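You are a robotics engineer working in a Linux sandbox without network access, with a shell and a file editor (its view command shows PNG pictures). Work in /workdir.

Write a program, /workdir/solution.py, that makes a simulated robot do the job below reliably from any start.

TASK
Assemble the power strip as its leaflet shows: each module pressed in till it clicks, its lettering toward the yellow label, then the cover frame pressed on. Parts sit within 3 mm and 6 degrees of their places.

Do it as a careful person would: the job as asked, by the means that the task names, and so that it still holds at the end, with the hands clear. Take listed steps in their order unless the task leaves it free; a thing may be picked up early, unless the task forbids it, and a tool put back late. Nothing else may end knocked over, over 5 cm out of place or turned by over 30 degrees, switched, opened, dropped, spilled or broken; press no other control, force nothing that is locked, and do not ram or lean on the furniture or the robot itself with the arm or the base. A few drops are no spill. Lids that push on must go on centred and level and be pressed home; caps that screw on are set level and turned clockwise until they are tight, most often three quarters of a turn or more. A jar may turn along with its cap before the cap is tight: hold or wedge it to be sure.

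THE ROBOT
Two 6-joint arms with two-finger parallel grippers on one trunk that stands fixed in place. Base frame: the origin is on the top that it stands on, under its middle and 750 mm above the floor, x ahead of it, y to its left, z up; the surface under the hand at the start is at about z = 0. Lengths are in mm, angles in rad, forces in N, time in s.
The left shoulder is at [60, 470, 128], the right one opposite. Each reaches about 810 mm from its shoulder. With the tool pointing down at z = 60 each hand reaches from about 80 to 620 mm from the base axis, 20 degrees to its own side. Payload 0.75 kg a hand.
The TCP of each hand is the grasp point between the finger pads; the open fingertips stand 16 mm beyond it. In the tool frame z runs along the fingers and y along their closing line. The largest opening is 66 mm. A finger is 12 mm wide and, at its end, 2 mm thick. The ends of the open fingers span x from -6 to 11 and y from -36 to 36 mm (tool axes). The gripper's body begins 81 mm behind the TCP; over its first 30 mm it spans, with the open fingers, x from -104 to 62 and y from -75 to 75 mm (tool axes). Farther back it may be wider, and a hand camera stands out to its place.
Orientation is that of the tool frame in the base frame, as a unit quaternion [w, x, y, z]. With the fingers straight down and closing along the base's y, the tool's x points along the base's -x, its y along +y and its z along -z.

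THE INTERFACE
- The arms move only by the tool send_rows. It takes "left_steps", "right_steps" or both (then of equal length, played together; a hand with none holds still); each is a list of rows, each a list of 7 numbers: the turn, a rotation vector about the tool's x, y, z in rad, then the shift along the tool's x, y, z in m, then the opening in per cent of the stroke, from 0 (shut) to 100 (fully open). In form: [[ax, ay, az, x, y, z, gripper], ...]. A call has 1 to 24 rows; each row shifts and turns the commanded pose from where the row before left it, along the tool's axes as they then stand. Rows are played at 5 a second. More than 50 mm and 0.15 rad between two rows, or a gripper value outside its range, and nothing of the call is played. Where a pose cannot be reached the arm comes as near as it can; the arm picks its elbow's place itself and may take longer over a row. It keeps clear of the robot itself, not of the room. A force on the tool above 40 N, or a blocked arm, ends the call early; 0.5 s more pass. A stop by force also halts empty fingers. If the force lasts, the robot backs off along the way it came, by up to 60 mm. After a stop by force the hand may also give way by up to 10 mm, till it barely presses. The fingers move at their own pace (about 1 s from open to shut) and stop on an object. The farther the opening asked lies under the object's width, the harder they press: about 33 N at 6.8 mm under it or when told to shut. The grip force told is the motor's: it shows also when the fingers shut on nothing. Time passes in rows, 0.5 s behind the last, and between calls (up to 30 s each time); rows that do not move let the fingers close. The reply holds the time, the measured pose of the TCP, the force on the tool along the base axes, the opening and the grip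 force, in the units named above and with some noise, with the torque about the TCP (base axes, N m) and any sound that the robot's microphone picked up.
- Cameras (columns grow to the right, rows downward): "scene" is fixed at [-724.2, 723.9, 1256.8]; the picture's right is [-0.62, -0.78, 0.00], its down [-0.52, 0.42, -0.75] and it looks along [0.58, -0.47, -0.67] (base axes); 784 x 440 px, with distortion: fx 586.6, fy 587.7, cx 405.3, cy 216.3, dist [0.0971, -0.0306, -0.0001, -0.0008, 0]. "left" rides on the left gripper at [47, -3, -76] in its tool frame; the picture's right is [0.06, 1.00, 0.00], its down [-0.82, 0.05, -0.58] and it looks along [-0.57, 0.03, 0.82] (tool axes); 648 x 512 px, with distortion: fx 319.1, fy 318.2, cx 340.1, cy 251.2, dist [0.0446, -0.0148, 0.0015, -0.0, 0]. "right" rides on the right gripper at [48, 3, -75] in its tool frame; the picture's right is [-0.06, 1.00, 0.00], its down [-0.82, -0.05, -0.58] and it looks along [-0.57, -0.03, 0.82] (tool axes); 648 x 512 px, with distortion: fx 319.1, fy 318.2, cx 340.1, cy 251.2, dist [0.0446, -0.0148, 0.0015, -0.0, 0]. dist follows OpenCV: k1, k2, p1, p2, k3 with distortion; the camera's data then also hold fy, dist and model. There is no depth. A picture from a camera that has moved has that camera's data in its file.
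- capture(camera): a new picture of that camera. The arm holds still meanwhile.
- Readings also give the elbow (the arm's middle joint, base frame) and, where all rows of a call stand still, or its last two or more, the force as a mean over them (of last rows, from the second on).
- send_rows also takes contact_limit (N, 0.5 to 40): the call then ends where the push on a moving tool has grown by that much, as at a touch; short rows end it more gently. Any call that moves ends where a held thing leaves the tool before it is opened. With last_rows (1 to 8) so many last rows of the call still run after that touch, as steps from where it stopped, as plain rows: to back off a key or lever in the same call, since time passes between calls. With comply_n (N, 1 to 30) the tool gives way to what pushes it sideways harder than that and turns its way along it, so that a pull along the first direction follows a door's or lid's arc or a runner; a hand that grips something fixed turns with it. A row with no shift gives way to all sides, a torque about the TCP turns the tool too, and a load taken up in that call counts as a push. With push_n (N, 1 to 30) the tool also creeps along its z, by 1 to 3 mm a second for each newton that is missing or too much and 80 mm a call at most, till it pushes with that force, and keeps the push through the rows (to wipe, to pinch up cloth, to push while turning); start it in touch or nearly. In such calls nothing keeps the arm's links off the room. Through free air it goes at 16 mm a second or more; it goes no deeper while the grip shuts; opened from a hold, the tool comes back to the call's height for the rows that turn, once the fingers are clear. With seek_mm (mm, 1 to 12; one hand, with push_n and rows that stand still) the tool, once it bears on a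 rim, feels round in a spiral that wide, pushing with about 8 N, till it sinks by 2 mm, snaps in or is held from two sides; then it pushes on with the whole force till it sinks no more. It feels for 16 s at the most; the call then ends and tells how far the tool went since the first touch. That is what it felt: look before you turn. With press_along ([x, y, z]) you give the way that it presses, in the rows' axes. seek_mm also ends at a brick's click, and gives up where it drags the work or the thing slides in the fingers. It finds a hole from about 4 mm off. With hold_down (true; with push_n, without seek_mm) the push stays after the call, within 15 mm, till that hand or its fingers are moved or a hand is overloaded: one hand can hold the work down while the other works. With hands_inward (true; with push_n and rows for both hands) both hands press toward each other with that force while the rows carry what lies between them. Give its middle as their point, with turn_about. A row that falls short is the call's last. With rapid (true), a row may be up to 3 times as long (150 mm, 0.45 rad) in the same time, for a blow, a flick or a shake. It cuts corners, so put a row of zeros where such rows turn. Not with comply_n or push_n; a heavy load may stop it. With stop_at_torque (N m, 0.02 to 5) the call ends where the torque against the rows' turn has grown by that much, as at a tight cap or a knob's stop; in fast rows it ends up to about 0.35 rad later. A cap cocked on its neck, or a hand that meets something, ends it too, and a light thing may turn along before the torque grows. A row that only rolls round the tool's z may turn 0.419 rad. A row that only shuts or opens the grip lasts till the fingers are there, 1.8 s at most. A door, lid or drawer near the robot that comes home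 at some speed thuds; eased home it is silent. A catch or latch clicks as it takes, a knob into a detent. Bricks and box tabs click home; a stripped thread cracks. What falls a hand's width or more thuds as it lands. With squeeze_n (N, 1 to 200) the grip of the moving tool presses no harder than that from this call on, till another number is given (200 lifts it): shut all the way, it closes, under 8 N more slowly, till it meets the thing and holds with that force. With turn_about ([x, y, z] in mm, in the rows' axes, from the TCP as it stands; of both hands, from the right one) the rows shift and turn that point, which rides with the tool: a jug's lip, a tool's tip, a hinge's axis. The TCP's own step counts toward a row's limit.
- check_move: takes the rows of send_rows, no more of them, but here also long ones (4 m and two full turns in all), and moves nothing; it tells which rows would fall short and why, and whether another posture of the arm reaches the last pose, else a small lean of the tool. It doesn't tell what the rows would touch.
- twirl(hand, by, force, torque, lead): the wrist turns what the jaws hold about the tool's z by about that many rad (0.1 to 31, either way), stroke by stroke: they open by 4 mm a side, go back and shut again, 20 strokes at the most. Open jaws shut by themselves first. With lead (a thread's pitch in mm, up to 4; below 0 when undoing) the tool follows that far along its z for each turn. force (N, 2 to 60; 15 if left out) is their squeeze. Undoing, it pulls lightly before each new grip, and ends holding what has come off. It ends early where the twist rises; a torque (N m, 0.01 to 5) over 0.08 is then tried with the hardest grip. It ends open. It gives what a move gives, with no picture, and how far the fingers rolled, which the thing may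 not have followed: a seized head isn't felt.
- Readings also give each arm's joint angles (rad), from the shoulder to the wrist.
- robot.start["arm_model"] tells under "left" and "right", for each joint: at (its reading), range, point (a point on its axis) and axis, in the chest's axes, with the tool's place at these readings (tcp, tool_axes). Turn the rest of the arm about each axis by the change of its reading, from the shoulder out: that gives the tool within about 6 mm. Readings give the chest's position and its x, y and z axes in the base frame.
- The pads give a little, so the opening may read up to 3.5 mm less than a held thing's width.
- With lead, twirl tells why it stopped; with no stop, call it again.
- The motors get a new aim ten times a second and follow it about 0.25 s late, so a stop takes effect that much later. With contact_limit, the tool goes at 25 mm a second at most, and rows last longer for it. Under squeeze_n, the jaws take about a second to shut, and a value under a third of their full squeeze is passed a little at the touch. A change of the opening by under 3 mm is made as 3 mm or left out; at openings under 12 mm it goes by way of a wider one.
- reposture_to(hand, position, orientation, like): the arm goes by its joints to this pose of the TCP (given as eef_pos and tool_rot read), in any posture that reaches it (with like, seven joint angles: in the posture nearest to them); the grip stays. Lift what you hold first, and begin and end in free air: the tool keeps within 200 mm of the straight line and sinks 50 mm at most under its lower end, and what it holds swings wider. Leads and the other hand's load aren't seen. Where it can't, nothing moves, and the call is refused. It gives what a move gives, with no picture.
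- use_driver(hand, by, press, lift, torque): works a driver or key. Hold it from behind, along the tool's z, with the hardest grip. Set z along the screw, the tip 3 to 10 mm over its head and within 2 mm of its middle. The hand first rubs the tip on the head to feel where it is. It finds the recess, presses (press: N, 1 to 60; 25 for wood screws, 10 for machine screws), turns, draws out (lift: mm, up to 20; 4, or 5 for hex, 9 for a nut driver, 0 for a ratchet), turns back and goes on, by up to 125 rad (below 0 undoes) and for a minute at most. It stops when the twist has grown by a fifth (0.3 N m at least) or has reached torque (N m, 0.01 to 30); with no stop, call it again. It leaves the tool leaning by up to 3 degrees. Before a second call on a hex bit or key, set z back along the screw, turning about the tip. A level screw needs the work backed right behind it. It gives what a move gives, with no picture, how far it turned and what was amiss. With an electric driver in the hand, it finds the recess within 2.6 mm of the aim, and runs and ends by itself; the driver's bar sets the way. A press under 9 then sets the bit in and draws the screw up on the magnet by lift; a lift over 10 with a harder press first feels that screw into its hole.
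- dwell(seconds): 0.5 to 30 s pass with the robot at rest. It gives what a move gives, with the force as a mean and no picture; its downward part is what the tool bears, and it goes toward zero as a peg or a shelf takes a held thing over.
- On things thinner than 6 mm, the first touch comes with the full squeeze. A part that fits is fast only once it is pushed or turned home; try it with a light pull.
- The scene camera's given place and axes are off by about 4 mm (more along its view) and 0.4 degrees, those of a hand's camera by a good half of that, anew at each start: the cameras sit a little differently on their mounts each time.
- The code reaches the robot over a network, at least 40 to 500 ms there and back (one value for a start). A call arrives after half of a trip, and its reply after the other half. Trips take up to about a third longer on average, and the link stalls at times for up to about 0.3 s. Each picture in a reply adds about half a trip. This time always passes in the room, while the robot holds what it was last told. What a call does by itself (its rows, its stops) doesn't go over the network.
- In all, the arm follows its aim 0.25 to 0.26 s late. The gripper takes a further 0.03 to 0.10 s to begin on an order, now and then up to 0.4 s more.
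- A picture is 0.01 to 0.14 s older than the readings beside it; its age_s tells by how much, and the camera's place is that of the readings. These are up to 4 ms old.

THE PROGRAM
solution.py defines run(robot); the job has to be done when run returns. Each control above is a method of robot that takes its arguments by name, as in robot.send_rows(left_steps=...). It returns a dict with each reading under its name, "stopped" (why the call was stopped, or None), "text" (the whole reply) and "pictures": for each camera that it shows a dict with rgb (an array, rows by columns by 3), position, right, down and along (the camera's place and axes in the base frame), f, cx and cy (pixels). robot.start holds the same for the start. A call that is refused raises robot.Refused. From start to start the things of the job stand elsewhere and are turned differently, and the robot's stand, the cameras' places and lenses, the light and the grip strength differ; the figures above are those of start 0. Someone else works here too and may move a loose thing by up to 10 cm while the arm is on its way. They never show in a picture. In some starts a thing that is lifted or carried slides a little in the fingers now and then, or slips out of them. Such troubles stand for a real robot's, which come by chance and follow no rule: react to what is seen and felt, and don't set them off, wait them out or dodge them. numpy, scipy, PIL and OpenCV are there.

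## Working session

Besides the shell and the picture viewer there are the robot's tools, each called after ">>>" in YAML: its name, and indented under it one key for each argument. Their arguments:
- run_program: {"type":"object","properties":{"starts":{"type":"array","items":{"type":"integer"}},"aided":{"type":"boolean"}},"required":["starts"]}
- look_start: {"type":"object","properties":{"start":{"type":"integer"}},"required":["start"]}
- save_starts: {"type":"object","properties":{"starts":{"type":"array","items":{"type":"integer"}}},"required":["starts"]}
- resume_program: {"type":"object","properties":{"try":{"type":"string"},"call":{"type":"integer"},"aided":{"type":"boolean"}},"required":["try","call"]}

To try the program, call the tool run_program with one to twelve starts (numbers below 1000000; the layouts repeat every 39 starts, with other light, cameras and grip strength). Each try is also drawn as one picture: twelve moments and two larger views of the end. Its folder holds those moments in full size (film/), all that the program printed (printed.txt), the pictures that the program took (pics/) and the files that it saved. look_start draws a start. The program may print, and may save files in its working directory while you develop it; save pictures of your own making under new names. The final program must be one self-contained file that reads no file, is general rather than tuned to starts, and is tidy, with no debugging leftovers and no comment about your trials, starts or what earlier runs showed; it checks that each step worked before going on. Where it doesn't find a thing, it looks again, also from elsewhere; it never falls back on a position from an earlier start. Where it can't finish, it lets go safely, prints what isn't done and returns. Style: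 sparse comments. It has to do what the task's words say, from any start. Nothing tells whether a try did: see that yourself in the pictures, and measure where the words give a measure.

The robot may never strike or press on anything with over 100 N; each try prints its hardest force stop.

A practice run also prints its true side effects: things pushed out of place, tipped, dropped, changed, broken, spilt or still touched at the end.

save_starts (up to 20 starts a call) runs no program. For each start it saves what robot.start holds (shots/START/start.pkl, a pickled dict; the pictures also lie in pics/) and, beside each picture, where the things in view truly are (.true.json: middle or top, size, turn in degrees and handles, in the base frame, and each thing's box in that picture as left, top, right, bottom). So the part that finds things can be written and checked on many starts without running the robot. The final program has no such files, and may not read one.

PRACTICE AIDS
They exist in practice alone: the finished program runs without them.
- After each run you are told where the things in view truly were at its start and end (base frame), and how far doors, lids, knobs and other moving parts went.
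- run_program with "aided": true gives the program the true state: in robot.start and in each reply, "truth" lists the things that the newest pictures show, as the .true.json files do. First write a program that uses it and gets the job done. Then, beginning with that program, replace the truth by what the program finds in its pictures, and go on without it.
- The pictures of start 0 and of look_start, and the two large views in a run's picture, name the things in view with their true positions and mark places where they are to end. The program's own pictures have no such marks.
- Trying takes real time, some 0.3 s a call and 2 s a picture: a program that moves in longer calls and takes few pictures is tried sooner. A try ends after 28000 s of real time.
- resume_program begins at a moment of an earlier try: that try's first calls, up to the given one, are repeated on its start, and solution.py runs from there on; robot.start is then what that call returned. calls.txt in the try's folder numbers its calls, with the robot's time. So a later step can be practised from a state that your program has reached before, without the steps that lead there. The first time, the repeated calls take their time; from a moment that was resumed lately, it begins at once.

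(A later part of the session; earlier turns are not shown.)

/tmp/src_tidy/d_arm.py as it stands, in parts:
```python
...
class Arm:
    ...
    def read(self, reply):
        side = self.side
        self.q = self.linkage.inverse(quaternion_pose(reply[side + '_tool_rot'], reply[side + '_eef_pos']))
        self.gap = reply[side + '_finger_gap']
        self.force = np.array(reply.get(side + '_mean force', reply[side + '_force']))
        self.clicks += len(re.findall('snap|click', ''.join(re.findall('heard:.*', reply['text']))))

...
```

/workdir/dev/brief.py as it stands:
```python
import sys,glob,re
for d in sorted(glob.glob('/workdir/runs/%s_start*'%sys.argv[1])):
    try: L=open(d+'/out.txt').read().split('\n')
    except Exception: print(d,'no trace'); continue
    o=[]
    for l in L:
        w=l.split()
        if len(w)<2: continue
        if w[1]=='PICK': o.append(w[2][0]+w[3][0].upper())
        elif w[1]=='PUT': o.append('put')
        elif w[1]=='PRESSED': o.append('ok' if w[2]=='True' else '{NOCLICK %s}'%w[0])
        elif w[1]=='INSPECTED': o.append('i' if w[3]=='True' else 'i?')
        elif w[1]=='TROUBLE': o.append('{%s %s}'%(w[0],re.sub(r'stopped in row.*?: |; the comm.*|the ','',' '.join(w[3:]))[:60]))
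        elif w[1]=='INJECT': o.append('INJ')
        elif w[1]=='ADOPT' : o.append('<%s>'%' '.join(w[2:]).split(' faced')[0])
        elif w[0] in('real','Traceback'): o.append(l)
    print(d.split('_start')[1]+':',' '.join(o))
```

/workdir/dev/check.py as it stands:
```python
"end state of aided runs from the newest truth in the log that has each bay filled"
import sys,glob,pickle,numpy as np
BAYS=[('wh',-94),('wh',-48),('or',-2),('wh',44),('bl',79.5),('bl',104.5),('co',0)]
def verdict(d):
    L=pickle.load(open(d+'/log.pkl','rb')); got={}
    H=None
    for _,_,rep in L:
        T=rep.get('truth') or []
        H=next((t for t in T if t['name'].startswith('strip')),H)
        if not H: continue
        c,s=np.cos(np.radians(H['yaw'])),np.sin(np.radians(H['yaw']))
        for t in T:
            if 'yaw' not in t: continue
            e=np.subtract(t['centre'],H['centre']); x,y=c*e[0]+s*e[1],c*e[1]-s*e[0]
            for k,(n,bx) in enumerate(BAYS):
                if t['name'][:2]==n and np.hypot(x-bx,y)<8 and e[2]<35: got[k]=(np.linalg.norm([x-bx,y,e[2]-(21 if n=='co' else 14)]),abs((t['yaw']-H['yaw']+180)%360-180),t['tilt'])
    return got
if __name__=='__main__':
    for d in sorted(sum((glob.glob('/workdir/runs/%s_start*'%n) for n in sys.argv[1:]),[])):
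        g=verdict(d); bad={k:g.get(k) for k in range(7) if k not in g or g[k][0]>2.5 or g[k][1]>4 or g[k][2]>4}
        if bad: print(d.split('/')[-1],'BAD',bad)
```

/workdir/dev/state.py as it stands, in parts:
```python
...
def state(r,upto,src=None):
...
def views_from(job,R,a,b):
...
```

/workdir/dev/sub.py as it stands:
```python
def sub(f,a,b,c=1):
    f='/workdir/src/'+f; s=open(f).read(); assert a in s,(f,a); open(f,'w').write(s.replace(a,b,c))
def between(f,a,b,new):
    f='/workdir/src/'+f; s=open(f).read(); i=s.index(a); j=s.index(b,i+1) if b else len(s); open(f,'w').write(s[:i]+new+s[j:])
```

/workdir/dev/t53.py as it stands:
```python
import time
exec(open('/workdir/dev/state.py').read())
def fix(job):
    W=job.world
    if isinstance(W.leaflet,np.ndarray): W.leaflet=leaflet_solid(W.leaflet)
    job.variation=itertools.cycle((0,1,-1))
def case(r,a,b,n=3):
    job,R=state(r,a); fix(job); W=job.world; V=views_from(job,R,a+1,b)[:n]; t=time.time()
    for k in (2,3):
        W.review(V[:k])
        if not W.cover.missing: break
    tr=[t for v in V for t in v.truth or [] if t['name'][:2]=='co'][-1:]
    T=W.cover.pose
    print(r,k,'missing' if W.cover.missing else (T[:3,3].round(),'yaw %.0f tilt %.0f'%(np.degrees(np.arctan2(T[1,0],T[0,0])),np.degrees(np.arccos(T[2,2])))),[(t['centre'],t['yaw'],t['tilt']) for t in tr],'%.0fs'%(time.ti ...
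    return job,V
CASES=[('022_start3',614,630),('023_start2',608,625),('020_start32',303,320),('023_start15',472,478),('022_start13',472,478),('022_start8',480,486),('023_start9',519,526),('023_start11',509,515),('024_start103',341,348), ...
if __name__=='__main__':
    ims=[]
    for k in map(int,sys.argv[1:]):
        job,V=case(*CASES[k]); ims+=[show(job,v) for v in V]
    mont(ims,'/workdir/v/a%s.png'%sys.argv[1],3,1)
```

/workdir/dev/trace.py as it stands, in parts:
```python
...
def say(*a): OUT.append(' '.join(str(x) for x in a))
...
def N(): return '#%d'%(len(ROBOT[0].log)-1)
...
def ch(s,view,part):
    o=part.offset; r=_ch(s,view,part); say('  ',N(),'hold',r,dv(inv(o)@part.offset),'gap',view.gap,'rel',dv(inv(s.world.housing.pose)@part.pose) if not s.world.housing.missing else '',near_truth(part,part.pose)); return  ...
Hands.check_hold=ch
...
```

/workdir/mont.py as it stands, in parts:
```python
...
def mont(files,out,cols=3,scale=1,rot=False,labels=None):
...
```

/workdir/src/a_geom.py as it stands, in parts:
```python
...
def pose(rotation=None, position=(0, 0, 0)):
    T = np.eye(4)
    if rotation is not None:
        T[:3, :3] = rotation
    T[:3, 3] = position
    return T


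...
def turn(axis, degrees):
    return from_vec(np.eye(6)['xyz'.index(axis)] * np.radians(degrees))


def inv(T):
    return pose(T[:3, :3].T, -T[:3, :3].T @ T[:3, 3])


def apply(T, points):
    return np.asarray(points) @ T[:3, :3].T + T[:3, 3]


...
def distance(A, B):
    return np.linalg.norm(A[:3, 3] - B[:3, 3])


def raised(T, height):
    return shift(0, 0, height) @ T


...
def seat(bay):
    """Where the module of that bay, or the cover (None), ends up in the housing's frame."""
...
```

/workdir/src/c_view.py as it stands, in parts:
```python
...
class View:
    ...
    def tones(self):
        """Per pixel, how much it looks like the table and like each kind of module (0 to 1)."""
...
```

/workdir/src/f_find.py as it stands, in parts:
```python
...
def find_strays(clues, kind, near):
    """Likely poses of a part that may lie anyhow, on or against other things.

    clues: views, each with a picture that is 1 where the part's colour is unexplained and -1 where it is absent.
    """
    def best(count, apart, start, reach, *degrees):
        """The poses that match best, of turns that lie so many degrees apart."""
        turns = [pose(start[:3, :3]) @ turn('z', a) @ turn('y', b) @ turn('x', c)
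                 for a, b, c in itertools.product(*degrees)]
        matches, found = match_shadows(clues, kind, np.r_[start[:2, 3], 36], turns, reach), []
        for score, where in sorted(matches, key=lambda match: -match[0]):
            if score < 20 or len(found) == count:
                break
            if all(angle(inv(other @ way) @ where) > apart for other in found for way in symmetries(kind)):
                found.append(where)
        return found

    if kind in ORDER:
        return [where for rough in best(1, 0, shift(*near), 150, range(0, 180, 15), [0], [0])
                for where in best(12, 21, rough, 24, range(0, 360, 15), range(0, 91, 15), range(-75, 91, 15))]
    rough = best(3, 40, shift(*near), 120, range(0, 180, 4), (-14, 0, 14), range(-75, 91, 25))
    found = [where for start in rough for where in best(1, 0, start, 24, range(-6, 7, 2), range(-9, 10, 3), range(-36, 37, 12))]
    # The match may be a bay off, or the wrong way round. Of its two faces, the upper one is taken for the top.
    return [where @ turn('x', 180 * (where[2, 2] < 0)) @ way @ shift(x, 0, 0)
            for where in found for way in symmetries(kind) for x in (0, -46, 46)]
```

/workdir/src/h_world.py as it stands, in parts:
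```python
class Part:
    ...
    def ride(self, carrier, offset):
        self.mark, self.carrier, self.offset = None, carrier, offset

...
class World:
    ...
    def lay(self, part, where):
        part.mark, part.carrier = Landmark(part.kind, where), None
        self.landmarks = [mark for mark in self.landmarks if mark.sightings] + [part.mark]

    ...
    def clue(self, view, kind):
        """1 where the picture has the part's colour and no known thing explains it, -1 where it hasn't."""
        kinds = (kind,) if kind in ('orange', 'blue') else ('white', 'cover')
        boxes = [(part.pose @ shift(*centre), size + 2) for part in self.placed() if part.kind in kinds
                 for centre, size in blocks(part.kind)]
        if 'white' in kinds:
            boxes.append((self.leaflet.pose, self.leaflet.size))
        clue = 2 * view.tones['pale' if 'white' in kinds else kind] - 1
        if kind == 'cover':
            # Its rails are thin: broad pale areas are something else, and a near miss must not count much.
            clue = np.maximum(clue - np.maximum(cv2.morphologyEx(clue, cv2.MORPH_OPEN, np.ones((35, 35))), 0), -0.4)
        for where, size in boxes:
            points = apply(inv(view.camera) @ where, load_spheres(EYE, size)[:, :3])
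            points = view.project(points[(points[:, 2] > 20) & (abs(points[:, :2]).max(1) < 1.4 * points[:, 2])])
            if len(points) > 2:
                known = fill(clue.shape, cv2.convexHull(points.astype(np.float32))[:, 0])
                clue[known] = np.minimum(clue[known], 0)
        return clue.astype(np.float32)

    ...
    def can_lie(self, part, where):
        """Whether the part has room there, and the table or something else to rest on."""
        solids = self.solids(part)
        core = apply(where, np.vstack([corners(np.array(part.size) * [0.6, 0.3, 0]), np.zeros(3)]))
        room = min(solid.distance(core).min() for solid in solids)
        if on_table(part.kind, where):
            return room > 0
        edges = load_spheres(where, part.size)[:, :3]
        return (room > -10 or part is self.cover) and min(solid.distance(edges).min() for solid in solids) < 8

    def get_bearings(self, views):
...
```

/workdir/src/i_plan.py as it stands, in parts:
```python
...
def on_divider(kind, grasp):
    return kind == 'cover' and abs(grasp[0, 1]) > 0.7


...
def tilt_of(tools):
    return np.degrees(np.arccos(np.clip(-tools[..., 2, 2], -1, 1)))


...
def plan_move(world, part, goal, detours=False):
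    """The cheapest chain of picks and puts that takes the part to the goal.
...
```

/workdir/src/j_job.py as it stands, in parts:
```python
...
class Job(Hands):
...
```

```bash
cat /tmp/bash_jobs.1000/a525f24fc727/stdout
```

```text
022_start3 3 (array([65., 69., 38.]), 'yaw -12 tilt 28') [([58.0, 68.0, 39.0], -12.0, 28)] 47s
023_start2 3 (array([169., -53., -12.]), 'yaw 54 tilt 79') [([170.0, -59.0, 27.0], 55.0, 55)] 60s
020_start32 2 (array([262.,  10.,  42.]), 'yaw -89 tilt 17') [([268.0, 8.0, 42.0], -89.0, 15)] 19s
023_start15 2 (array([ 169., -203.,   43.]), 'yaw -27 tilt 20') [([165.0, -205.0, 44.0], -27.0, 20)] 26s
022_start13 2 (array([207., -55.,  48.]), 'yaw 51 tilt 1') [([202.0, -61.0, 48.0], 51.0, 0)] 22s
022_start8 2 (array([ 240., -106.,   47.]), 'yaw -83 tilt 1') [([239.0, -106.0, 48.0], -83.0, 0)] 22s
/workdir/dev/t53.py:14: RuntimeWarning: invalid value encountered in arccos
  print(r,k,'missing' if W.cover.missing else (T[:3,3].round(),'yaw %.0f tilt %.0f'%(np.degrees(np.arctan2(T[1,0],T[0,0])),np.degrees(np.arccos(T[2,2])))),[(t['centre'],t['yaw'],t['tilt']) for t in tr],'%.0fs'%(time.time()-t),flush=True)
023_start9 2 (array([111., -62.,   6.]), 'yaw -78 tilt nan') [([110.0, -62.0, 6.0], -79.0, 0)] 18s
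023_start11 2 (array([ 156., -144.,    6.]), 'yaw 170 tilt 0') [([153.0, -144.0, 6.0], 170.0, 180)] 15s
024_start103 2 (array([227.,   8.,  38.]), 'yaw -91 tilt 0') [([230.0, 10.0, 37.0], -91.0, 0)] 25s
024_start103 2 (array([227.,   8.,  39.]), 'yaw -91 tilt 2') [([230.0, 10.0, 37.0], -91.0, 0)] 21s
```

```bash
cd /workdir && cat > dev/t55.py <<'P'
exec(open('/workdir/dev/t53.py').read().split("if __name__")[0])
ims=[]
for k in (1,0,2):
    r,a,b=CASES[k]; job,R=state(r,a); fix(job); W=job.world; V=views_from(job,R,a+1,b)[:3]
    for v in V: ims.append(cv2.resize(np.dstack([v.tones['white'],v.tones['pale'],v.tones['pale']])*255,None,fx=.8,fy=.8).astype(np.uint8))
mont(ims,'/workdir/v/a.png',3,1)
P
OMP_NUM_THREADS=1 python dev/t55.py
```

```text
(no output)
```

View /workdir/v/a.png

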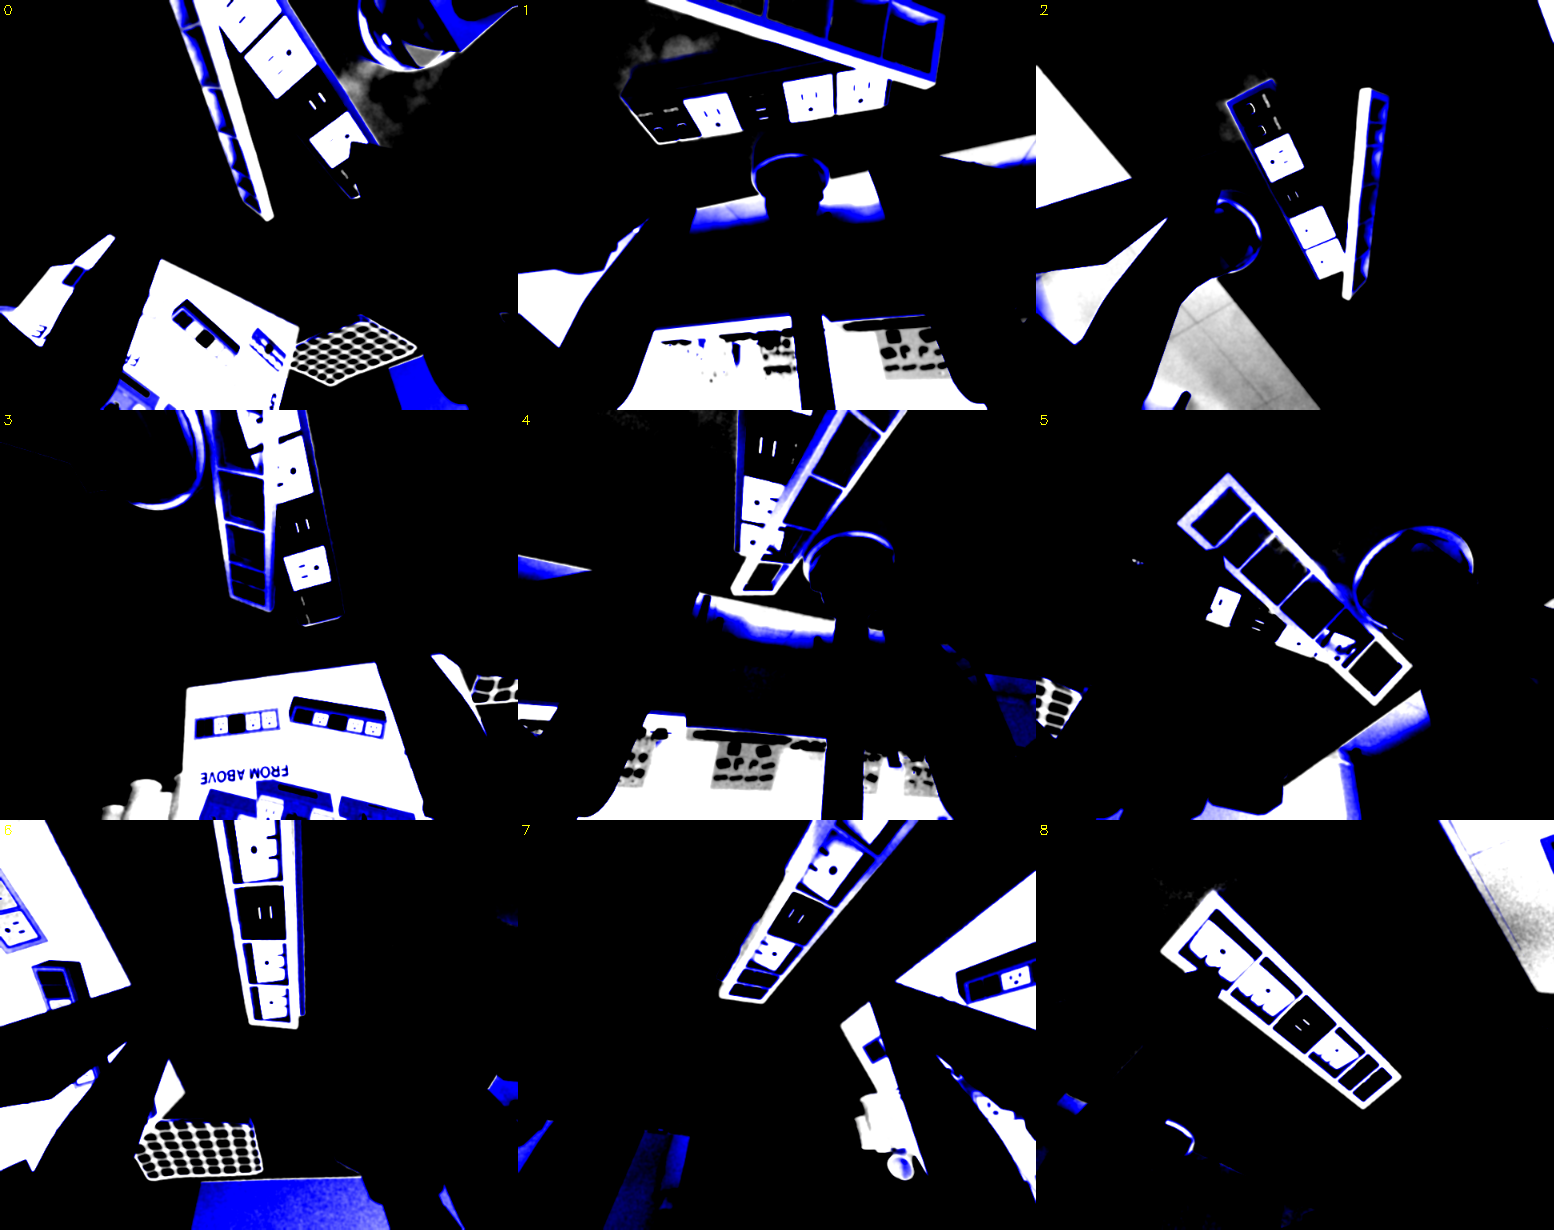

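```bash
cd /workdir && python - <<'P'
exec(open('/workdir/dev/sub.py').read())
between('h_world.py',"        clue = 2 * view.tones['pale'","        for where, size in boxes:\n            points = apply(inv(view.camera) @ where, load","""        if kind == 'cover':
            # Its rails are thin: broad pale areas are something else, and a near miss must not count much.
            clue = 1.5 * view.tones['white'] + 0.5 * view.tones['pale'] - 1
            clue = np.maximum(clue - np.maximum(cv2.morphologyEx(clue, cv2.MORPH_OPEN, np.ones((35, 35))), 0), -0.4)
        else:
            clue = 2 * view.tones['pale' if kind == 'white' else kind] - 1
""")
sub('h_world.py',"""        return (room > -10 or part is self.cover) and min(solid.distance(edges).min() for solid in solids) < 8
""","""        return ((room > -10 or part is self.cover) and edges[:, 2].min() > -10
                and min(solid.distance(edges).min() for solid in solids) < 8)
""")
P
export OMP_NUM_THREADS=1; (python dev/t53.py 0 2 4 6 8 & python dev/t53.py 1 3 5 7 9; wait) 2>&1 | grep -v "print\|Warn" | tail -20
```

```text
022_start3 2 (array([65., 69., 38.]), 'yaw -12 tilt 28') [([58.0, 68.0, 39.0], -12.0, 28)] 17s
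023_start2 2 (array([171., -58.,  25.]), 'yaw 54 tilt 55') [([170.0, -59.0, 27.0], 55.0, 55)] 19s
020_start32 2 (array([262.,  10.,  42.]), 'yaw -89 tilt 17') [([268.0, 8.0, 42.0], -89.0, 15)] 16s
023_start15 2 (array([ 169., -203.,   43.]), 'yaw -27 tilt 20') [([165.0, -205.0, 44.0], -27.0, 20)] 21s
022_start13 2 (array([207., -55.,  48.]), 'yaw 51 tilt 1') [([202.0, -61.0, 48.0], 51.0, 0)] 18s
022_start8 2 (array([ 240., -106.,   47.]), 'yaw -83 tilt 1') [([239.0, -106.0, 48.0], -83.0, 0)] 18s
023_start9 2 (array([111., -62.,   6.]), 'yaw -78 tilt nan') [([110.0, -62.0, 6.0], -79.0, 0)] 19s
023_start11 2 (array([ 156., -144.,    6.]), 'yaw 170 tilt 0') [([153.0, -144.0, 6.0], 170.0, 180)] 18s
024_start103 2 (array([227.,   8.,  38.]), 'yaw -91 tilt 0') [([230.0, 10.0, 37.0], -91.0, 0)] 18s
024_start103 2 (array([227.,   8.,  39.]), 'yaw -91 tilt 2') [([230.0, 10.0, 37.0], -91.0, 0)] 18s
```

```bash
cd /workdir && cat > dev/t56.py <<'P'
exec(open('/workdir/dev/t53.py').read().split("if __name__")[0])
for k in map(int,sys.argv[1:]):
    job,V=case(*CASES[k]); W=job.world; p=W.cover
    if k in (7,8):
        p.ride(W.housing,seat(None)@turn('x',180))
    goal=raised(W.housing.pose@seat(None),6)
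    for i in range(6):
        t=time.time(); c,step=plan_move(W,p,goal)
        if step is None: print('  none'); break
        arm,g,place=step
        print('  cost %.1f'%c,arm.side,'divider' if on_divider('cover',g) else 'outer','tilt',tilt_of(p.pose@g).round(),'->',None if place is None else (place[:3,3],place[2,:3].round(),tilt_of(place@g).round()),'%.1fs'%(time.time()-t))
        if place is None: break
        W.place(p,place)
P
export OMP_NUM_THREADS=1; (python dev/t56.py 0 6 8 > /tmp/a.txt 2>&1 & python dev/t56.py 1 7 3 > /tmp/b.txt 2>&1; wait); cat /tmp/a.txt /tmp/b.txt | grep -v "print\|Warn"
```

```text
022_start3 2 (array([65., 69., 38.]), 'yaw -12 tilt 28') [([58.0, 68.0, 39.0], -12.0, 28)] 17s
  cost 4.9 left outer tilt 34.0 -> None 0.1s
023_start9 2 (array([111., -62.,   6.]), 'yaw -78 tilt nan') [([110.0, -62.0, 6.0], -79.0, 0)] 19s
  cost 8.0 right divider tilt 0.0 -> (array([ 130., -300.,    6.]), array([0., 0., 1.]), np.float64(0.0)) 1.4s
  cost 3.3 right outer tilt 12.0 -> None 0.1s
024_start103 2 (array([227.,   8.,  38.]), 'yaw -91 tilt 0') [([230.0, 10.0, 37.0], -91.0, 0)] 19s
  cost 20.6 right outer tilt 0.0 -> (array([ 390., -220.,    6.]), array([ 0.,  0., -1.]), np.float64(0.0)) 2.3s
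  cost 18.0 right divider tilt 45.0 -> (array([ 350., -160.,   29.]), array([0., 1., 0.]), np.float64(45.0)) 2.8s
  cost 9.2 right divider tilt 45.0 -> (array([ 290., -320.,    6.]), array([0., 0., 1.]), np.float64(45.0)) 2.1s
  cost 2.5 right outer tilt 0.0 -> None 0.1s
023_start2 2 (array([171., -58.,  25.]), 'yaw 54 tilt 55') [([170.0, -59.0, 27.0], 55.0, 55)] 19s
  cost 8.3 right divider tilt 10.0 -> (array([330., 100.,   6.]), array([0., 0., 1.]), np.float64(45.0)) 2.4s
  cost 2.5 left outer tilt 0.0 -> None 0.1s
023_start11 2 (array([ 156., -144.,    6.]), 'yaw 170 tilt 0') [([153.0, -144.0, 6.0], 170.0, 180)] 17s
  cost 20.5 right outer tilt 0.0 -> (array([270., -60.,   6.]), array([ 0.,  0., -1.]), np.float64(0.0)) 2.2s
  cost 17.9 left divider tilt 45.0 -> (array([150., 160.,  29.]), array([0., 1., 0.]), np.float64(45.0)) 2.2s
  cost 9.1 right divider tilt 45.0 -> (array([ 370., -340.,    6.]), array([0., 0., 1.]), np.float64(45.0)) 2.9s
  cost 2.4 right outer tilt 0.0 -> None 0.1s
023_start15 2 (array([ 169., -203.,   43.]), 'yaw -27 tilt 20') [([165.0, -205.0, 44.0], -27.0, 20)] 19s
  cost 3.2 right outer tilt 20.0 -> None 0.1s
```

```bash
cd /workdir && cat > dev/inject2.py <<'P'
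_adv=Job.advance; FLIP=[]
def adv(s,bay):
    if bay is None and not FLIP and not s.world.cover.missing:
        FLIP.append(1); say(N(),'INJECT FLIP'); s.world.lay(s.world.cover,s.world.cover.pose@turn('x',180))
    return _adv(s,bay)
Job.advance=adv
P
sed -i "s/'gap',view.gap,'rel'/'gap',view.gap,'bite %.1f'%bite(part),'rel'/" dev/trace.py
python - <<'P'
exec(open('/workdir/dev/sub.py').read())
sub('f_find.py',"""    found = [where for start in rough for where in best(1, 0, start, 24, range(-6, 7, 2), range(-9, 10, 3), range(-36, 37, 12))]
""","""    found = [where for start in rough
             for where in best(1, 0, start, 24, range(-6, 7, 2), range(-9, 10, 3), range(-36, 37, 12))]
""")
P
awk 'length>120{print FILENAME": "FNR": "length}' src/*.py; cp -r src /tmp/src_025; ./build.sh dev/hook.py dev/trace.py dev/inject2.py
```

```text
2002 solution.py
```

>>> run_program:
  starts: [1,3,9,15,21,27]
  aided: true

```text
start 1: the program ran to its end; ended at 1690 s after 974 calls; force stops 9, the hardest at 45 N; side effects: none; picture: runs/025_start1/film.png
truly, at the start (base frame, mm): strip housing middle [248.0, -54.0, 15.0], turned -86.0 degrees; white socket module middle [142.0, 327.0, 13.0], turned -6.0 degrees; white socket module middle [487.0, -341.0, 13.0], turned 144.0 degrees; orange charger module middle [206.0, -415.0, 13.0], turned 167.0 degrees; white socket module middle [146.0, 39.0, 13.0], turned -80.0 degrees; blue data module middle [171.0, -184.0, 11.0], turned -42.0 degrees; blue data module middle [292.0, 266.0, 11.0], turned 6.0 degrees; cover frame middle [345.0, -31.0, 6.0], turned -92.0 degrees; power strip leaflet middle [526.0, -21.0, 133.0], turned -88.0 degrees
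truly, at the end (base frame, mm): strip housing middle [248.0, -54.0, 15.0], turned -86.0 degrees; white socket module middle [245.0, -6.0, 29.0], turned -86.0 degrees; white socket module middle [242.0, 40.0, 29.0], turned -86.0 degrees; orange charger module middle [248.0, -52.0, 29.0], turned -86.0 degrees; white socket module middle [251.0, -98.0, 29.0], turned -86.0 degrees; blue data module middle [254.0, -133.0, 29.0], turned -86.0 degrees; blue data module middle [256.0, -158.0, 29.0], turned -86.0 degrees; cover frame middle [249.0, -54.0, 36.0], turned -86.0 degrees; tea towel middle [446.0, 465.0, 3.0], its own corners [[320.0, 565.0, 1.0], [319.0, 559.0, 3.0], [327.0, 560.0, 4.0], [330.0, 563.0, 7.0]], 26% lying open
Gave up: the left arm stopped in row 12 (left hand): the held thing left the tool; the commanded pose is now the measured one. Not done: the cover frame.

start 3: the program ran to its end; ended at 749 s after 423 calls; force stops 0; side effects: none; picture: runs/025_start3/film.png
truly, at the start (base frame, mm): strip housing middle [91.0, 110.0, 15.0], turned 7.0 degrees; white socket module middle [181.0, 254.0, 13.0], turned 136.0 degrees; white socket module middle [-4.0, -203.0, 13.0], turned 140.0 degrees; orange charger module middle [340.0, -192.0, 13.0], turned -159.0 degrees; white socket module middle [13.0, 280.0, 13.0], turned 45.0 degrees; blue data module middle [96.0, -129.0, 11.0], turned -60.0 degrees; blue data module middle [199.0, -146.0, 11.0], turned 16.0 degrees; cover frame middle [267.0, -35.0, 6.0], turned -90.0 degrees; power strip leaflet middle [429.0, 100.0, 133.0], turned -90.0 degrees; tea towel middle [346.0, 465.0, 3.0], its own corners [[220.0, 565.0, 1.0], [219.0, 559.0, 3.0], [227.0, 560.0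, 4.0], [230.0, 563.0, 7.0]], 26% lying open
truly, at the end (base frame, mm): strip housing middle [91.0, 110.0, 15.0], turned 7.0 degrees; white socket module middle [43.0, 104.0, 29.0], turned 6.0 degrees; white socket module middle [135.0, 115.0, 29.0], turned 7.0 degrees; orange charger module middle [89.0, 110.0, 29.0], turned 6.0 degrees; white socket module middle [-2.0, 99.0, 29.0], turned 7.0 degrees; blue data module middle [195.0, 121.0, 29.0], turned 6.0 degrees; blue data module middle [170.0, 119.0, 29.0], turned 7.0 degrees; cover frame middle [91.0, 110.0, 36.0], turned 7.0 degrees; tea towel middle [346.0, 465.0, 3.0], its own corners [[220.0, 565.0, 1.0], [219.0, 559.0, 3.0], [227.0, 560.0, 4.0], [230.0, 563.0, 7.0]], 26% lying open; power strip leaflet middle [429.0, 100.0, 133.0], turned -90.0 degrees
The power strip is assembled.

start 9: the program ran to its end; ended at 1050 s after 517 calls; force stops 1, the hardest at 59 N; side effects: none; picture: runs/025_start9/film.png
truly, at the start (base frame, mm): strip housing middle [176.0, -21.0, 15.0], turned -84.0 degrees; white socket module middle [79.0, -166.0, 13.0], turned -115.0 degrees; white socket module middle [163.0, -220.0, 13.0], turned 36.0 degrees; orange charger module middle [273.0, -229.0, 13.0], turned -41.0 degrees; white socket module middle [161.0, 231.0, 13.0], turned 138.0 degrees; blue data module middle [100.0, -330.0, 11.0], turned -62.0 degrees; blue data module middle [56.0, 83.0, 11.0], turned 37.0 degrees; cover frame middle [269.0, 123.0, 6.0], turned -93.0 degrees; power strip leaflet middle [431.0, 103.0, 133.0], turned -87.0 degrees; tea towel middle [346.0, 515.0, 3.0], its own corners [[220.0, 615.0, 1.0], [219.0, 609.0, 3.0], [227.0, 610.0, 4.0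], [230.0, 613.0, 7.0]], 26% lying open; used paper cup middle [669.0, -186.0, 46.0], turned -90.0 degrees; pinched used paper cup middle [679.0, -307.0, 46.0], turned -90.0 degrees
truly, at the end (base frame, mm): strip housing middle [176.0, -21.0, 15.0], turned -84.0 degrees; white socket module middle [180.0, -65.0, 29.0], turned -84.0 degrees; white socket module middle [171.0, 26.0, 29.0], turned -84.0 degrees; orange charger module middle [175.0, -19.0, 29.0], turned -84.0 degrees; white socket module middle [166.0, 72.0, 29.0], turned -84.0 degrees; blue data module middle [183.0, -101.0, 29.0], turned -84.0 degrees; blue data module middle [186.0, -125.0, 30.0], turned -84.0 degrees; cover frame middle [176.0, -21.0, 36.0], turned -84.0 degrees; tea towel middle [346.0, 515.0, 3.0], its own corners [[220.0, 615.0, 1.0], [219.0, 609.0, 3.0], [227.0, 610.0, 4.0], [230.0, 613.0, 7.0]], 26% lying open; power strip leaflet middle [431.0, 103.0, 133.0], turned -87.0 degrees
The power strip is assembled.

start 15: the program ran to its end; ended at 897 s after 502 calls; force stops 4, the hardest at 41 N; side effects: none; picture: runs/025_start15/film.png
truly, at the start (base frame, mm): strip housing middle [190.0, -165.0, 15.0], turned -75.0 degrees; white socket module middle [222.0, 86.0, 13.0], turned 12.0 degrees; white socket module middle [222.0, -437.0, 13.0], turned -142.0 degrees; orange charger module middle [364.0, -295.0, 13.0], turned -149.0 degrees; white socket module middle [153.0, 126.0, 13.0], turned -105.0 degrees; blue data module middle [33.0, -86.0, 11.0], turned 118.0 degrees; blue data module middle [214.0, 165.0, 11.0], turned -6.0 degrees; cover frame middle [334.0, -78.0, 6.0], turned -91.0 degrees; power strip leaflet middle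 [483.0, 42.0, 133.0], turned -89.0 degrees
truly, at the end (base frame, mm): strip housing middle [190.0, -165.0, 15.0], turned -75.0 degrees; white socket module middle [166.0, -75.0, 29.0], turned -75.0 degrees; white socket module middle [178.0, -119.0, 29.0], turned -75.0 degrees; orange charger module middle [189.0, -163.0, 29.0], turned -75.0 degrees; white socket module middle [201.0, -208.0, 29.0], turned -75.0 degrees; blue data module middle [210.0, -242.0, 29.0], turned -75.0 degrees; blue data module middle [216.0, -266.0, 29.0], turned -75.0 degrees; cover frame middle [172.0, 258.0, 29.0], turned 0.0 degrees; tea towel middle [396.0, 415.0, 3.0], its own corners [[269.0, 515.0, 1.0], [269.0, 509.0, 3.0], [277.0, 510.0, 4.0], [280.0, 513.0, 7.0]], 26% lying open; power strip leaflet middle [483.0, 42.0, 133.0], turned -89.0 degrees
Gave up: the left arm has no clear way. Not done: the cover frame.
The hands are not clear: the left arm has no clear way.

start 21: the program ran to its end; ended at 800 s after 444 calls; force stops 0; side effects: none; picture: runs/025_start21/film.png
truly, at the start (base frame, mm): strip housing middle [165.0, 127.0, 15.0], turned -46.0 degrees; white socket module middle [187.0, 347.0, 13.0], turned 66.0 degrees; white socket module middle [246.0, -28.0, 13.0], turned 12.0 degrees; orange charger module middle [381.0, -19.0, 13.0], turned 169.0 degrees; white socket module middle [269.0, 286.0, 13.0], turned -125.0 degrees; blue data module middle [231.0, -201.0, 11.0], turned 150.0 degrees; blue data module middle [310.0, 471.0, 11.0], turned -28.0 degrees; cover frame middle [374.0, 231.0, 6.0], turned -90.0 degrees; power strip leaflet middle [527.0, 294.0, 133.0], turned -89.0 degrees; tea towel middle [446.0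, 665.0, 3.0], its own corners [[319.0, 765.0, 1.0], [319.0, 759.0, 3.0], [327.0, 760.0, 4.0], [330.0, 763.0, 7.0]], 26% lying open
truly, at the end (base frame, mm): strip housing middle [165.0, 127.0, 15.0], turned -46.0 degrees; white socket module middle [196.0, 95.0, 29.0], turned -45.0 degrees; white socket module middle [131.0, 161.0, 29.0], turned -45.0 degrees; orange charger module middle [163.0, 128.0, 29.0], turned -45.0 degrees; white socket module middle [99.0, 194.0, 29.0], turned -46.0 degrees; blue data module middle [221.0, 70.0, 29.0], turned -46.0 degrees; blue data module middle [238.0, 52.0, 29.0], turned -46.0 degrees; cover frame middle [165.0, 127.0, 36.0], turned -45.0 degrees; power strip leaflet middle [527.0, 294.0, 133.0], turned -89.0 degrees
The power strip is assembled.

start 27: the program ran to its end; ended at 589 s after 327 calls; force stops 0; side effects: none; picture: runs/025_start27/film.png
truly, at the start (base frame, mm): strip housing middle [44.0, 209.0, 15.0], turned -66.0 degrees; white socket module middle [202.0, 22.0, 13.0], turned 77.0 degrees; white socket module middle [82.0, -87.0, 13.0], turned -42.0 degrees; orange charger module middle [190.0, -88.0, 13.0], turned 149.0 degrees; white socket module middle [197.0, 397.0, 13.0], turned -14.0 degrees; blue data module middle [95.0, -15.0, 11.0], turned -139.0 degrees; blue data module middle [164.0, 105.0, 11.0], turned -132.0 degrees; cover frame middle [282.0, 55.0, 6.0], turned -94.0 degrees; power strip leaflet middle [462.0, 231.0, 133.0], turned -90.0 degrees; tea towel middle [396.0, 615.0, 3.0], its own corners [[269.0, 715.0, 1.0], [269.0, 709.0, 3.0], [277.0, 710.0, 4.0], [280.0, 713.0, 7.0]], 26% lying open; pinched used paper cup middle [729.0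, -207.0, 46.0], turned -90.0 degrees
truly, at the end (base frame, mm): strip housing middle [44.0, 209.0, 15.0], turned -66.0 degrees; white socket module middle [6.0, 295.0, 30.0], turned -66.0 degrees; white socket module middle [25.0, 253.0, 29.0], turned -66.0 degrees; orange charger module middle [43.0, 211.0, 29.0], turned -66.0 degrees; white socket module middle [61.0, 168.0, 29.0], turned -66.0 degrees; blue data module middle [86.0, 113.0, 29.0], turned -66.0 degrees; cover frame middle [44.0, 209.0, 36.0], turned -66.0 degrees; power strip leaflet middle [462.0, 231.0, 133.0], turned -90.0 degrees; tea towel middle [396.0, 615.0, 3.0], its own corners [[269.0, 715.0, 1.0], [269.0, 709.0, 3.0], [277.0, 710.0, 4.0], [280.0, 713.0, 7.0]], 26% lying open
The power strip is assembled.
```

```bash
cd /workdir && python dev/brief.py 025 | sed 's/.* b[LR] ok\( c[LR]\| INJ\)/\1/' | cut -c1-1500; python dev/check.py 025; grep -h "hold" runs/025*/out.txt | grep "'co'" | awk '{for(i=1;i<=NF;i++) if($i=="gap") print $(i+1), $(i+3)}' | sort -n | tr '\n' ';'
```

```text
 INJ cR put cR put cR put cR put cL put cL put cL {NOCLICK #605} {NOCLICK #628} {NOCLICK #652} {#655 cover does not click and may be upside down} cR put cR {#680 cover is not where it was} <cover [ 289. -338. 6.] lean 0 up 2> cR {#694 right arm held thing left tool} <cover [ 293. -338. 6.] lean 0 up 2> cR {NOCLICK #746} {NOCLICK #769} {NOCLICK #791} {#794 cover does not click and may be upside down} cL put cL {#819 cover is not where it was} <cover [390. 299. 6.] lean 0 up 2> cL {NOCLICK #880} {NOCLICK #902} {NOCLICK #925} {#928 cover does not click and may be upside down} cL put {#941 left arm held thing left tool} <cover [285. 2. 42.] lean 17 up 2> cL real 1231 cpu 345
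 INJ cR put cR put cR {NOCLICK #391} {NOCLICK #413} {NOCLICK #434} {#437 cover does not click and may be upside down} cL {#448 fingers missed cover} cR put cL put cL {#495 left arm fell short} cL {#497 left arm has no clear way} cL {#498 left arm has no clear way} cL {#499 left arm has no clear way} cL {#500 left arm has no clear way} cL {#501 left arm has no clear way} cL {#502 left arm has no clear way} {#502 left arm has no clear way} {#502 left arm has no clear way} {#502 left arm has no clear way} {#502 left arm has no clear way} {#502 left arm has no clear way} {#502 left arm has no clear way} {#502 left arm has no clear way} {#502 left arm has no clear way} {#502 left arm has no clear way} real 779 cpu 244
 INJ cL put cL {#327 cover is not where it was} {#363 cover is not to be found} <cover [269. 360. 29.] lean 0 up 1> cL {#376 left arm fell short} cL put cL ok real 674 cpu 182
 INJ cR put {#273 right arm held thing left tool} <cover [ 109. -164. 6.] lean 0 up 2> cL ok real 559 cpu 155
 INJ cL {#376 cover is not where it was} <cover [274. -35. 6.] lean 0 up 2> cL ok real 587 cpu 126
 INJ cL put cR {#373 cover is not where it was} {#409 cover is not to be found} <cover [135. 235. 29.] lean 0 up 1> cL {#420 cover is not where it was} <cover [169. 203. 29.] lean 0 up 1> cL {#435 cover is not where it was} <cover [169. 201. 29.] lean 0 up 1> cL put {#456 left arm force on tool passed its limit at 59 N (readings ar} put cL {#469 cover is not where it was} <cover [156. 209. 6.] lean 0 up 2> cL ok real 837 cpu 271
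025_start1 BAD {6: (np.float64(0.9999999999999999), 0.0, 180)}
025_start15 BAD {6: (np.float64(1.0), 0.0, 180)}
2.0 10.0;2.0 10.0;2.0 10.0;2.0 10.1;2.0 10.1;2.0 14.3;2.0 14.9;2.0 15.8;2.0 6.4;2.0 7.2;2.0 7.4;2.0 7.5;2.0 7.7;2.0 8.1;2.0 8.4;2.0 8.5;2.0 8.6;2.0 8.8;2.0 9.0;2.0 9.1;2.0 9.4;2.0 9.4;56.9 10.5;56.9 10.6;56.9 10.7;56.9 10.8;56.9 3.7;56.9 5.3;56.9 5.4;56.9 5.9;57.0 10.7;57.0 10.9;57.0 10.9;57.0 11.0;57.0 11.0;57.0 11.1;57.0 11.1;57.0 11.2;57.0 11.4;57.0 11.5;57.0 11.6;57.0 11.6;57.0 9.5;57.0 9.5;57.1 10.1;57.1 10.1;57.1 10.1;57.1 10.1;57.1 10.2;57.1 10.3;57.1 10.3;57.1 10.4;57.1 10.4;57.1 10.6;57.1 11.7;57.1 11.7;57.1 11.8;57.1 11.8;57.1 6.2;57.1 6.2;57.1 7.5;57.1 8.5;57.1 8.6;57.1 8.7;57.1 8.8;57.1 9.0;57.1 9.5;57.1 9.5;57.1 9.5;57.1 9.6;57.1 9.6;57.1 9.6;57.1 9.7;57.1 9.7;57.1 9.9;
```

```bash
cd /workdir && sed -n '/INJECT/,$p' runs/025_start15/out.txt | grep -v "bear\|lodged" | cut -c1-230 | sed -n '1,200p' | awk '/#43[0-9]|#4[4-9][0-9]|#50[01]/' | head -60; echo; sed -n '/INJECT/,$p' runs/025_start9/out.txt | grep -v "bear\|lodged\| see " | cut -c1-230 | head -60
```

```text
   #433 r stopped in row 2 (right hand): the force on the tool passed its limit at 41 N (the reading [] F [-2.3 -4.2  3.2] z 58.3
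#434 PRESSED False
   #437 see h0.74 c0.84
#437 TROUBLE Failed the cover does not click and may be upside down
#437 PICK cover left [ 193. -164.   35.] tilt 12.0 faced True
   #441 see h0.72 c0.78
   #443 see h0.73 c0.78
#448 TROUBLE Failed the fingers missed the cover
#449 PICK cover right [ 193. -163.   36.] tilt 12.0 faced True
   #453 see h0.71 c0.80
   #455 see h0.73 c0.79
   #461 hold True [ 0.2 -0.1 -0.1 -0.1  0.1  0.4] gap 57.0 bite 9.5 rel [-180.     0.3    0.6    0.4   -0.9   70.7] ('co', 189, -166, 86, -75, 180)
#461 PUT cover [290.   0.   6.] tilt 12.0
   #464 hold True [ 0.  -0.  -0.  -0.1 -0.  -0. ] gap 57.0 bite 9.5 rel [  47.   173.6   -0.6 -133.3  137.3   33.1] ('co', 288, -1, 48, 74, 180)
#470 PICK cover left [290.   0.   6.] tilt 45.0 faced True
   #474 see c0.74
   #476 see c0.72
   #482 hold True [ 0.1 -0.6 -0.4 -1.6  0.8 -0.3] gap 2.0 bite 7.5 rel [  45.6  174.    -0.2 -129.4  138.3   37.3] ('co', 290, -5, 52, 75, 180)
#482 PUT cover [170. 260.  29.] tilt 45.0
   #485 hold True [ 0.   0.1 -0.  -0.  -0.6 -0.1] gap 2.0 bite 7.7 rel [ -76.3  -57.7   57.4 -413.    88.7   55.8] ('co', 170, 257, 70, -1, 91)
#492 PICK cover left [170. 260.  29.] tilt 45.0 faced True
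   #495 l fell short ["left hand out of reach, approached as far as the arm can: row 19 (row 19: the arm would meet the robot's body; short by 4.0 mm and 0.017 rad)"] F [ 7.6 -0.5 -0.2] z 59.9
#495 TROUBLE Failed the left arm fell short
#496 PICK cover left [170. 260.  29.] tilt 45.0 faced True
#497 TROUBLE Failed the left arm has no clear way
#497 PICK cover left [170. 260.  29.] tilt 45.0 faced True
#498 TROUBLE Failed the left arm has no clear way
#498 PICK cover left [170. 260.  29.] tilt 45.0 faced True
#499 TROUBLE Failed the left arm has no clear way
#499 PICK cover left [170. 260.  29.] tilt 45.0 faced True
#500 TROUBLE Failed the left arm has no clear way
#500 PICK cover left [170. 260.  29.] tilt 45.0 faced True
#501 TROUBLE Failed the left arm has no clear way
#501 PICK cover left [170. 260.  29.] tilt 45.0 faced True

#345 INJECT FLIP
#345 PICK cover left [268. 126.   6.] tilt 45.0 faced True
   #358 hold True [ 0.1  0.1 -0.8  0.4 -0.6 -0.1] gap 2.0 bite 10.0 rel [-179.5   12.6    0.4 -135.5  109.    40.6] ('co', 270, 124, 55, -93, 0)
#358 PUT cover [170. 200.  29.] tilt 45.0
   #362 hold True [ 0.8  0.1  0.4  1.4 -3.3  1. ] gap 2.0 bite 8.6 rel [  87.    30.3   30.2 -219.    19.    53. ] ('co', 172, 201, 70, -46, 90)
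#369 PICK cover right [170. 200.  29.] tilt 45.0 faced True
#373 TROUBLE Failed the cover is not where it was
#374 FIND cover
   #378 search 1 missing ['cover']
   #381 search 2 missing ['cover']
   #384 search 3 missing ['cover']
   #409 search 13 missing ['cover']
#409 TROUBLE Failed the cover is not to be found
#409 FIND cover
   #416 ADOPT cover [135. 235.  29.] lean 0 up 1 faced True ['0.63', '0.59'] ('co', 171, 202, 29, -46, 90)
   #416 search 2 missing []
#416 PICK cover left [134. 236.  29.] tilt 45.0 faced True
#420 TROUBLE Failed the cover is not where it was
#421 FIND cover
   #427 search 2 missing ['cover']
   #430 ADOPT cover [169. 203.  29.] lean 0 up 1 faced True ['0.69', '0.65'] ('co', 171, 202, 29, -46, 90)
   #430 search 3 missing []
#430 PICK cover left [169. 202.  29.] tilt 45.0 faced True
#435 TROUBLE Failed the cover is not where it was
#436 FIND cover
   #442 ADOPT cover [169. 201.  29.] lean 0 up 1 faced True ['0.78', '0.57'] ('co', 171, 202, 29, -46, 90)
   #442 search 2 missing []
#442 PICK cover left [168. 199.  29.] tilt 45.0 faced True
   #454 hold True [-0.1  0.   0.1  1.3  1.  -0.1] gap 2.0 bite 10.1 rel [ -85.2  -30.9   30.3 -218.4   19.2   63.1] ('co', 171, 201, 80, -45, 90)
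#454 PUT cover [170. 360.  29.] tilt 45.0
   #456 l stopped in row 11 (left hand): the force on the tool passed its limit at 59 N (the reading [] F [ 1.4 -9.3  3.7] z 108.1
#456 TROUBLE Failed the left arm stopped in row 11 (left hand): the force on the tool passed its limit at 59 N (the readings are from after the stop); the commanded pose is now the measured one
#457 PUT cover [170. 200.  29.] tilt 45.0
   #459 hold True [-17.3  -0.1   0.1  -0.   -6.5   4.9] gap 2.0 bite 14.3 rel [-103.3   34.8  -25.1 -223.9   24.6   60.1] ('co', 174, 208, 70, -121, 90)
#466 PICK cover left [170. 200.  29.] tilt 45.0 faced True
#469 TROUBLE Failed the cover is not where it was
#470 FIND cover
   #473 ADOPT cover [156. 209.   6.] lean 0 up 2 faced True ['0.79'] ('co', 159, 209, 6, -119, 0)
   #473 search 1 missing []
#473 PICK cover left [155. 209.   6.] tilt 0.0 faced True
   #484 hold True [ 0.   0.1  0.   0.1 -0.1  0.3] gap 57.0 bite 11.0 rel [   0.    -0.   -34.9 -230.5    6.8   41.3] ('co', 158, 209, 56, -119, 0)
#484 INSERT cover None tilt 0.0
   #487 hold True [ 0.1 -0.   0.  -0.1 -0.  -0.1] gap 57.0 bite 10.9 rel [ 0.2  0.4 -0.3  1.2 -0.6 68.7] ('co', 175, -23, 83, -85, 0)
   #490 hold True [-0.  -0.  -0.   0.1  0.  -0.1] gap 57.0 bite 10.9 rel [-0.2 -0.1  0.1  0.3  0.6 45. ] ('co', 176, -21, 59, -84, 0)
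   #494 hold True [-0.  -0.1  0.   0.  -0.  -0.2] gap 57.0 bite 10.7 rel [-0.4  0.3  0.   0.1  0.5 26.5] ('co', 176, -21, 41, -84, 1)
   #513 l None ['heard: snap'] F [-0.03  0.99 26.82] z 58.7
#514 PRESSED True
real 837 cpu 271
```

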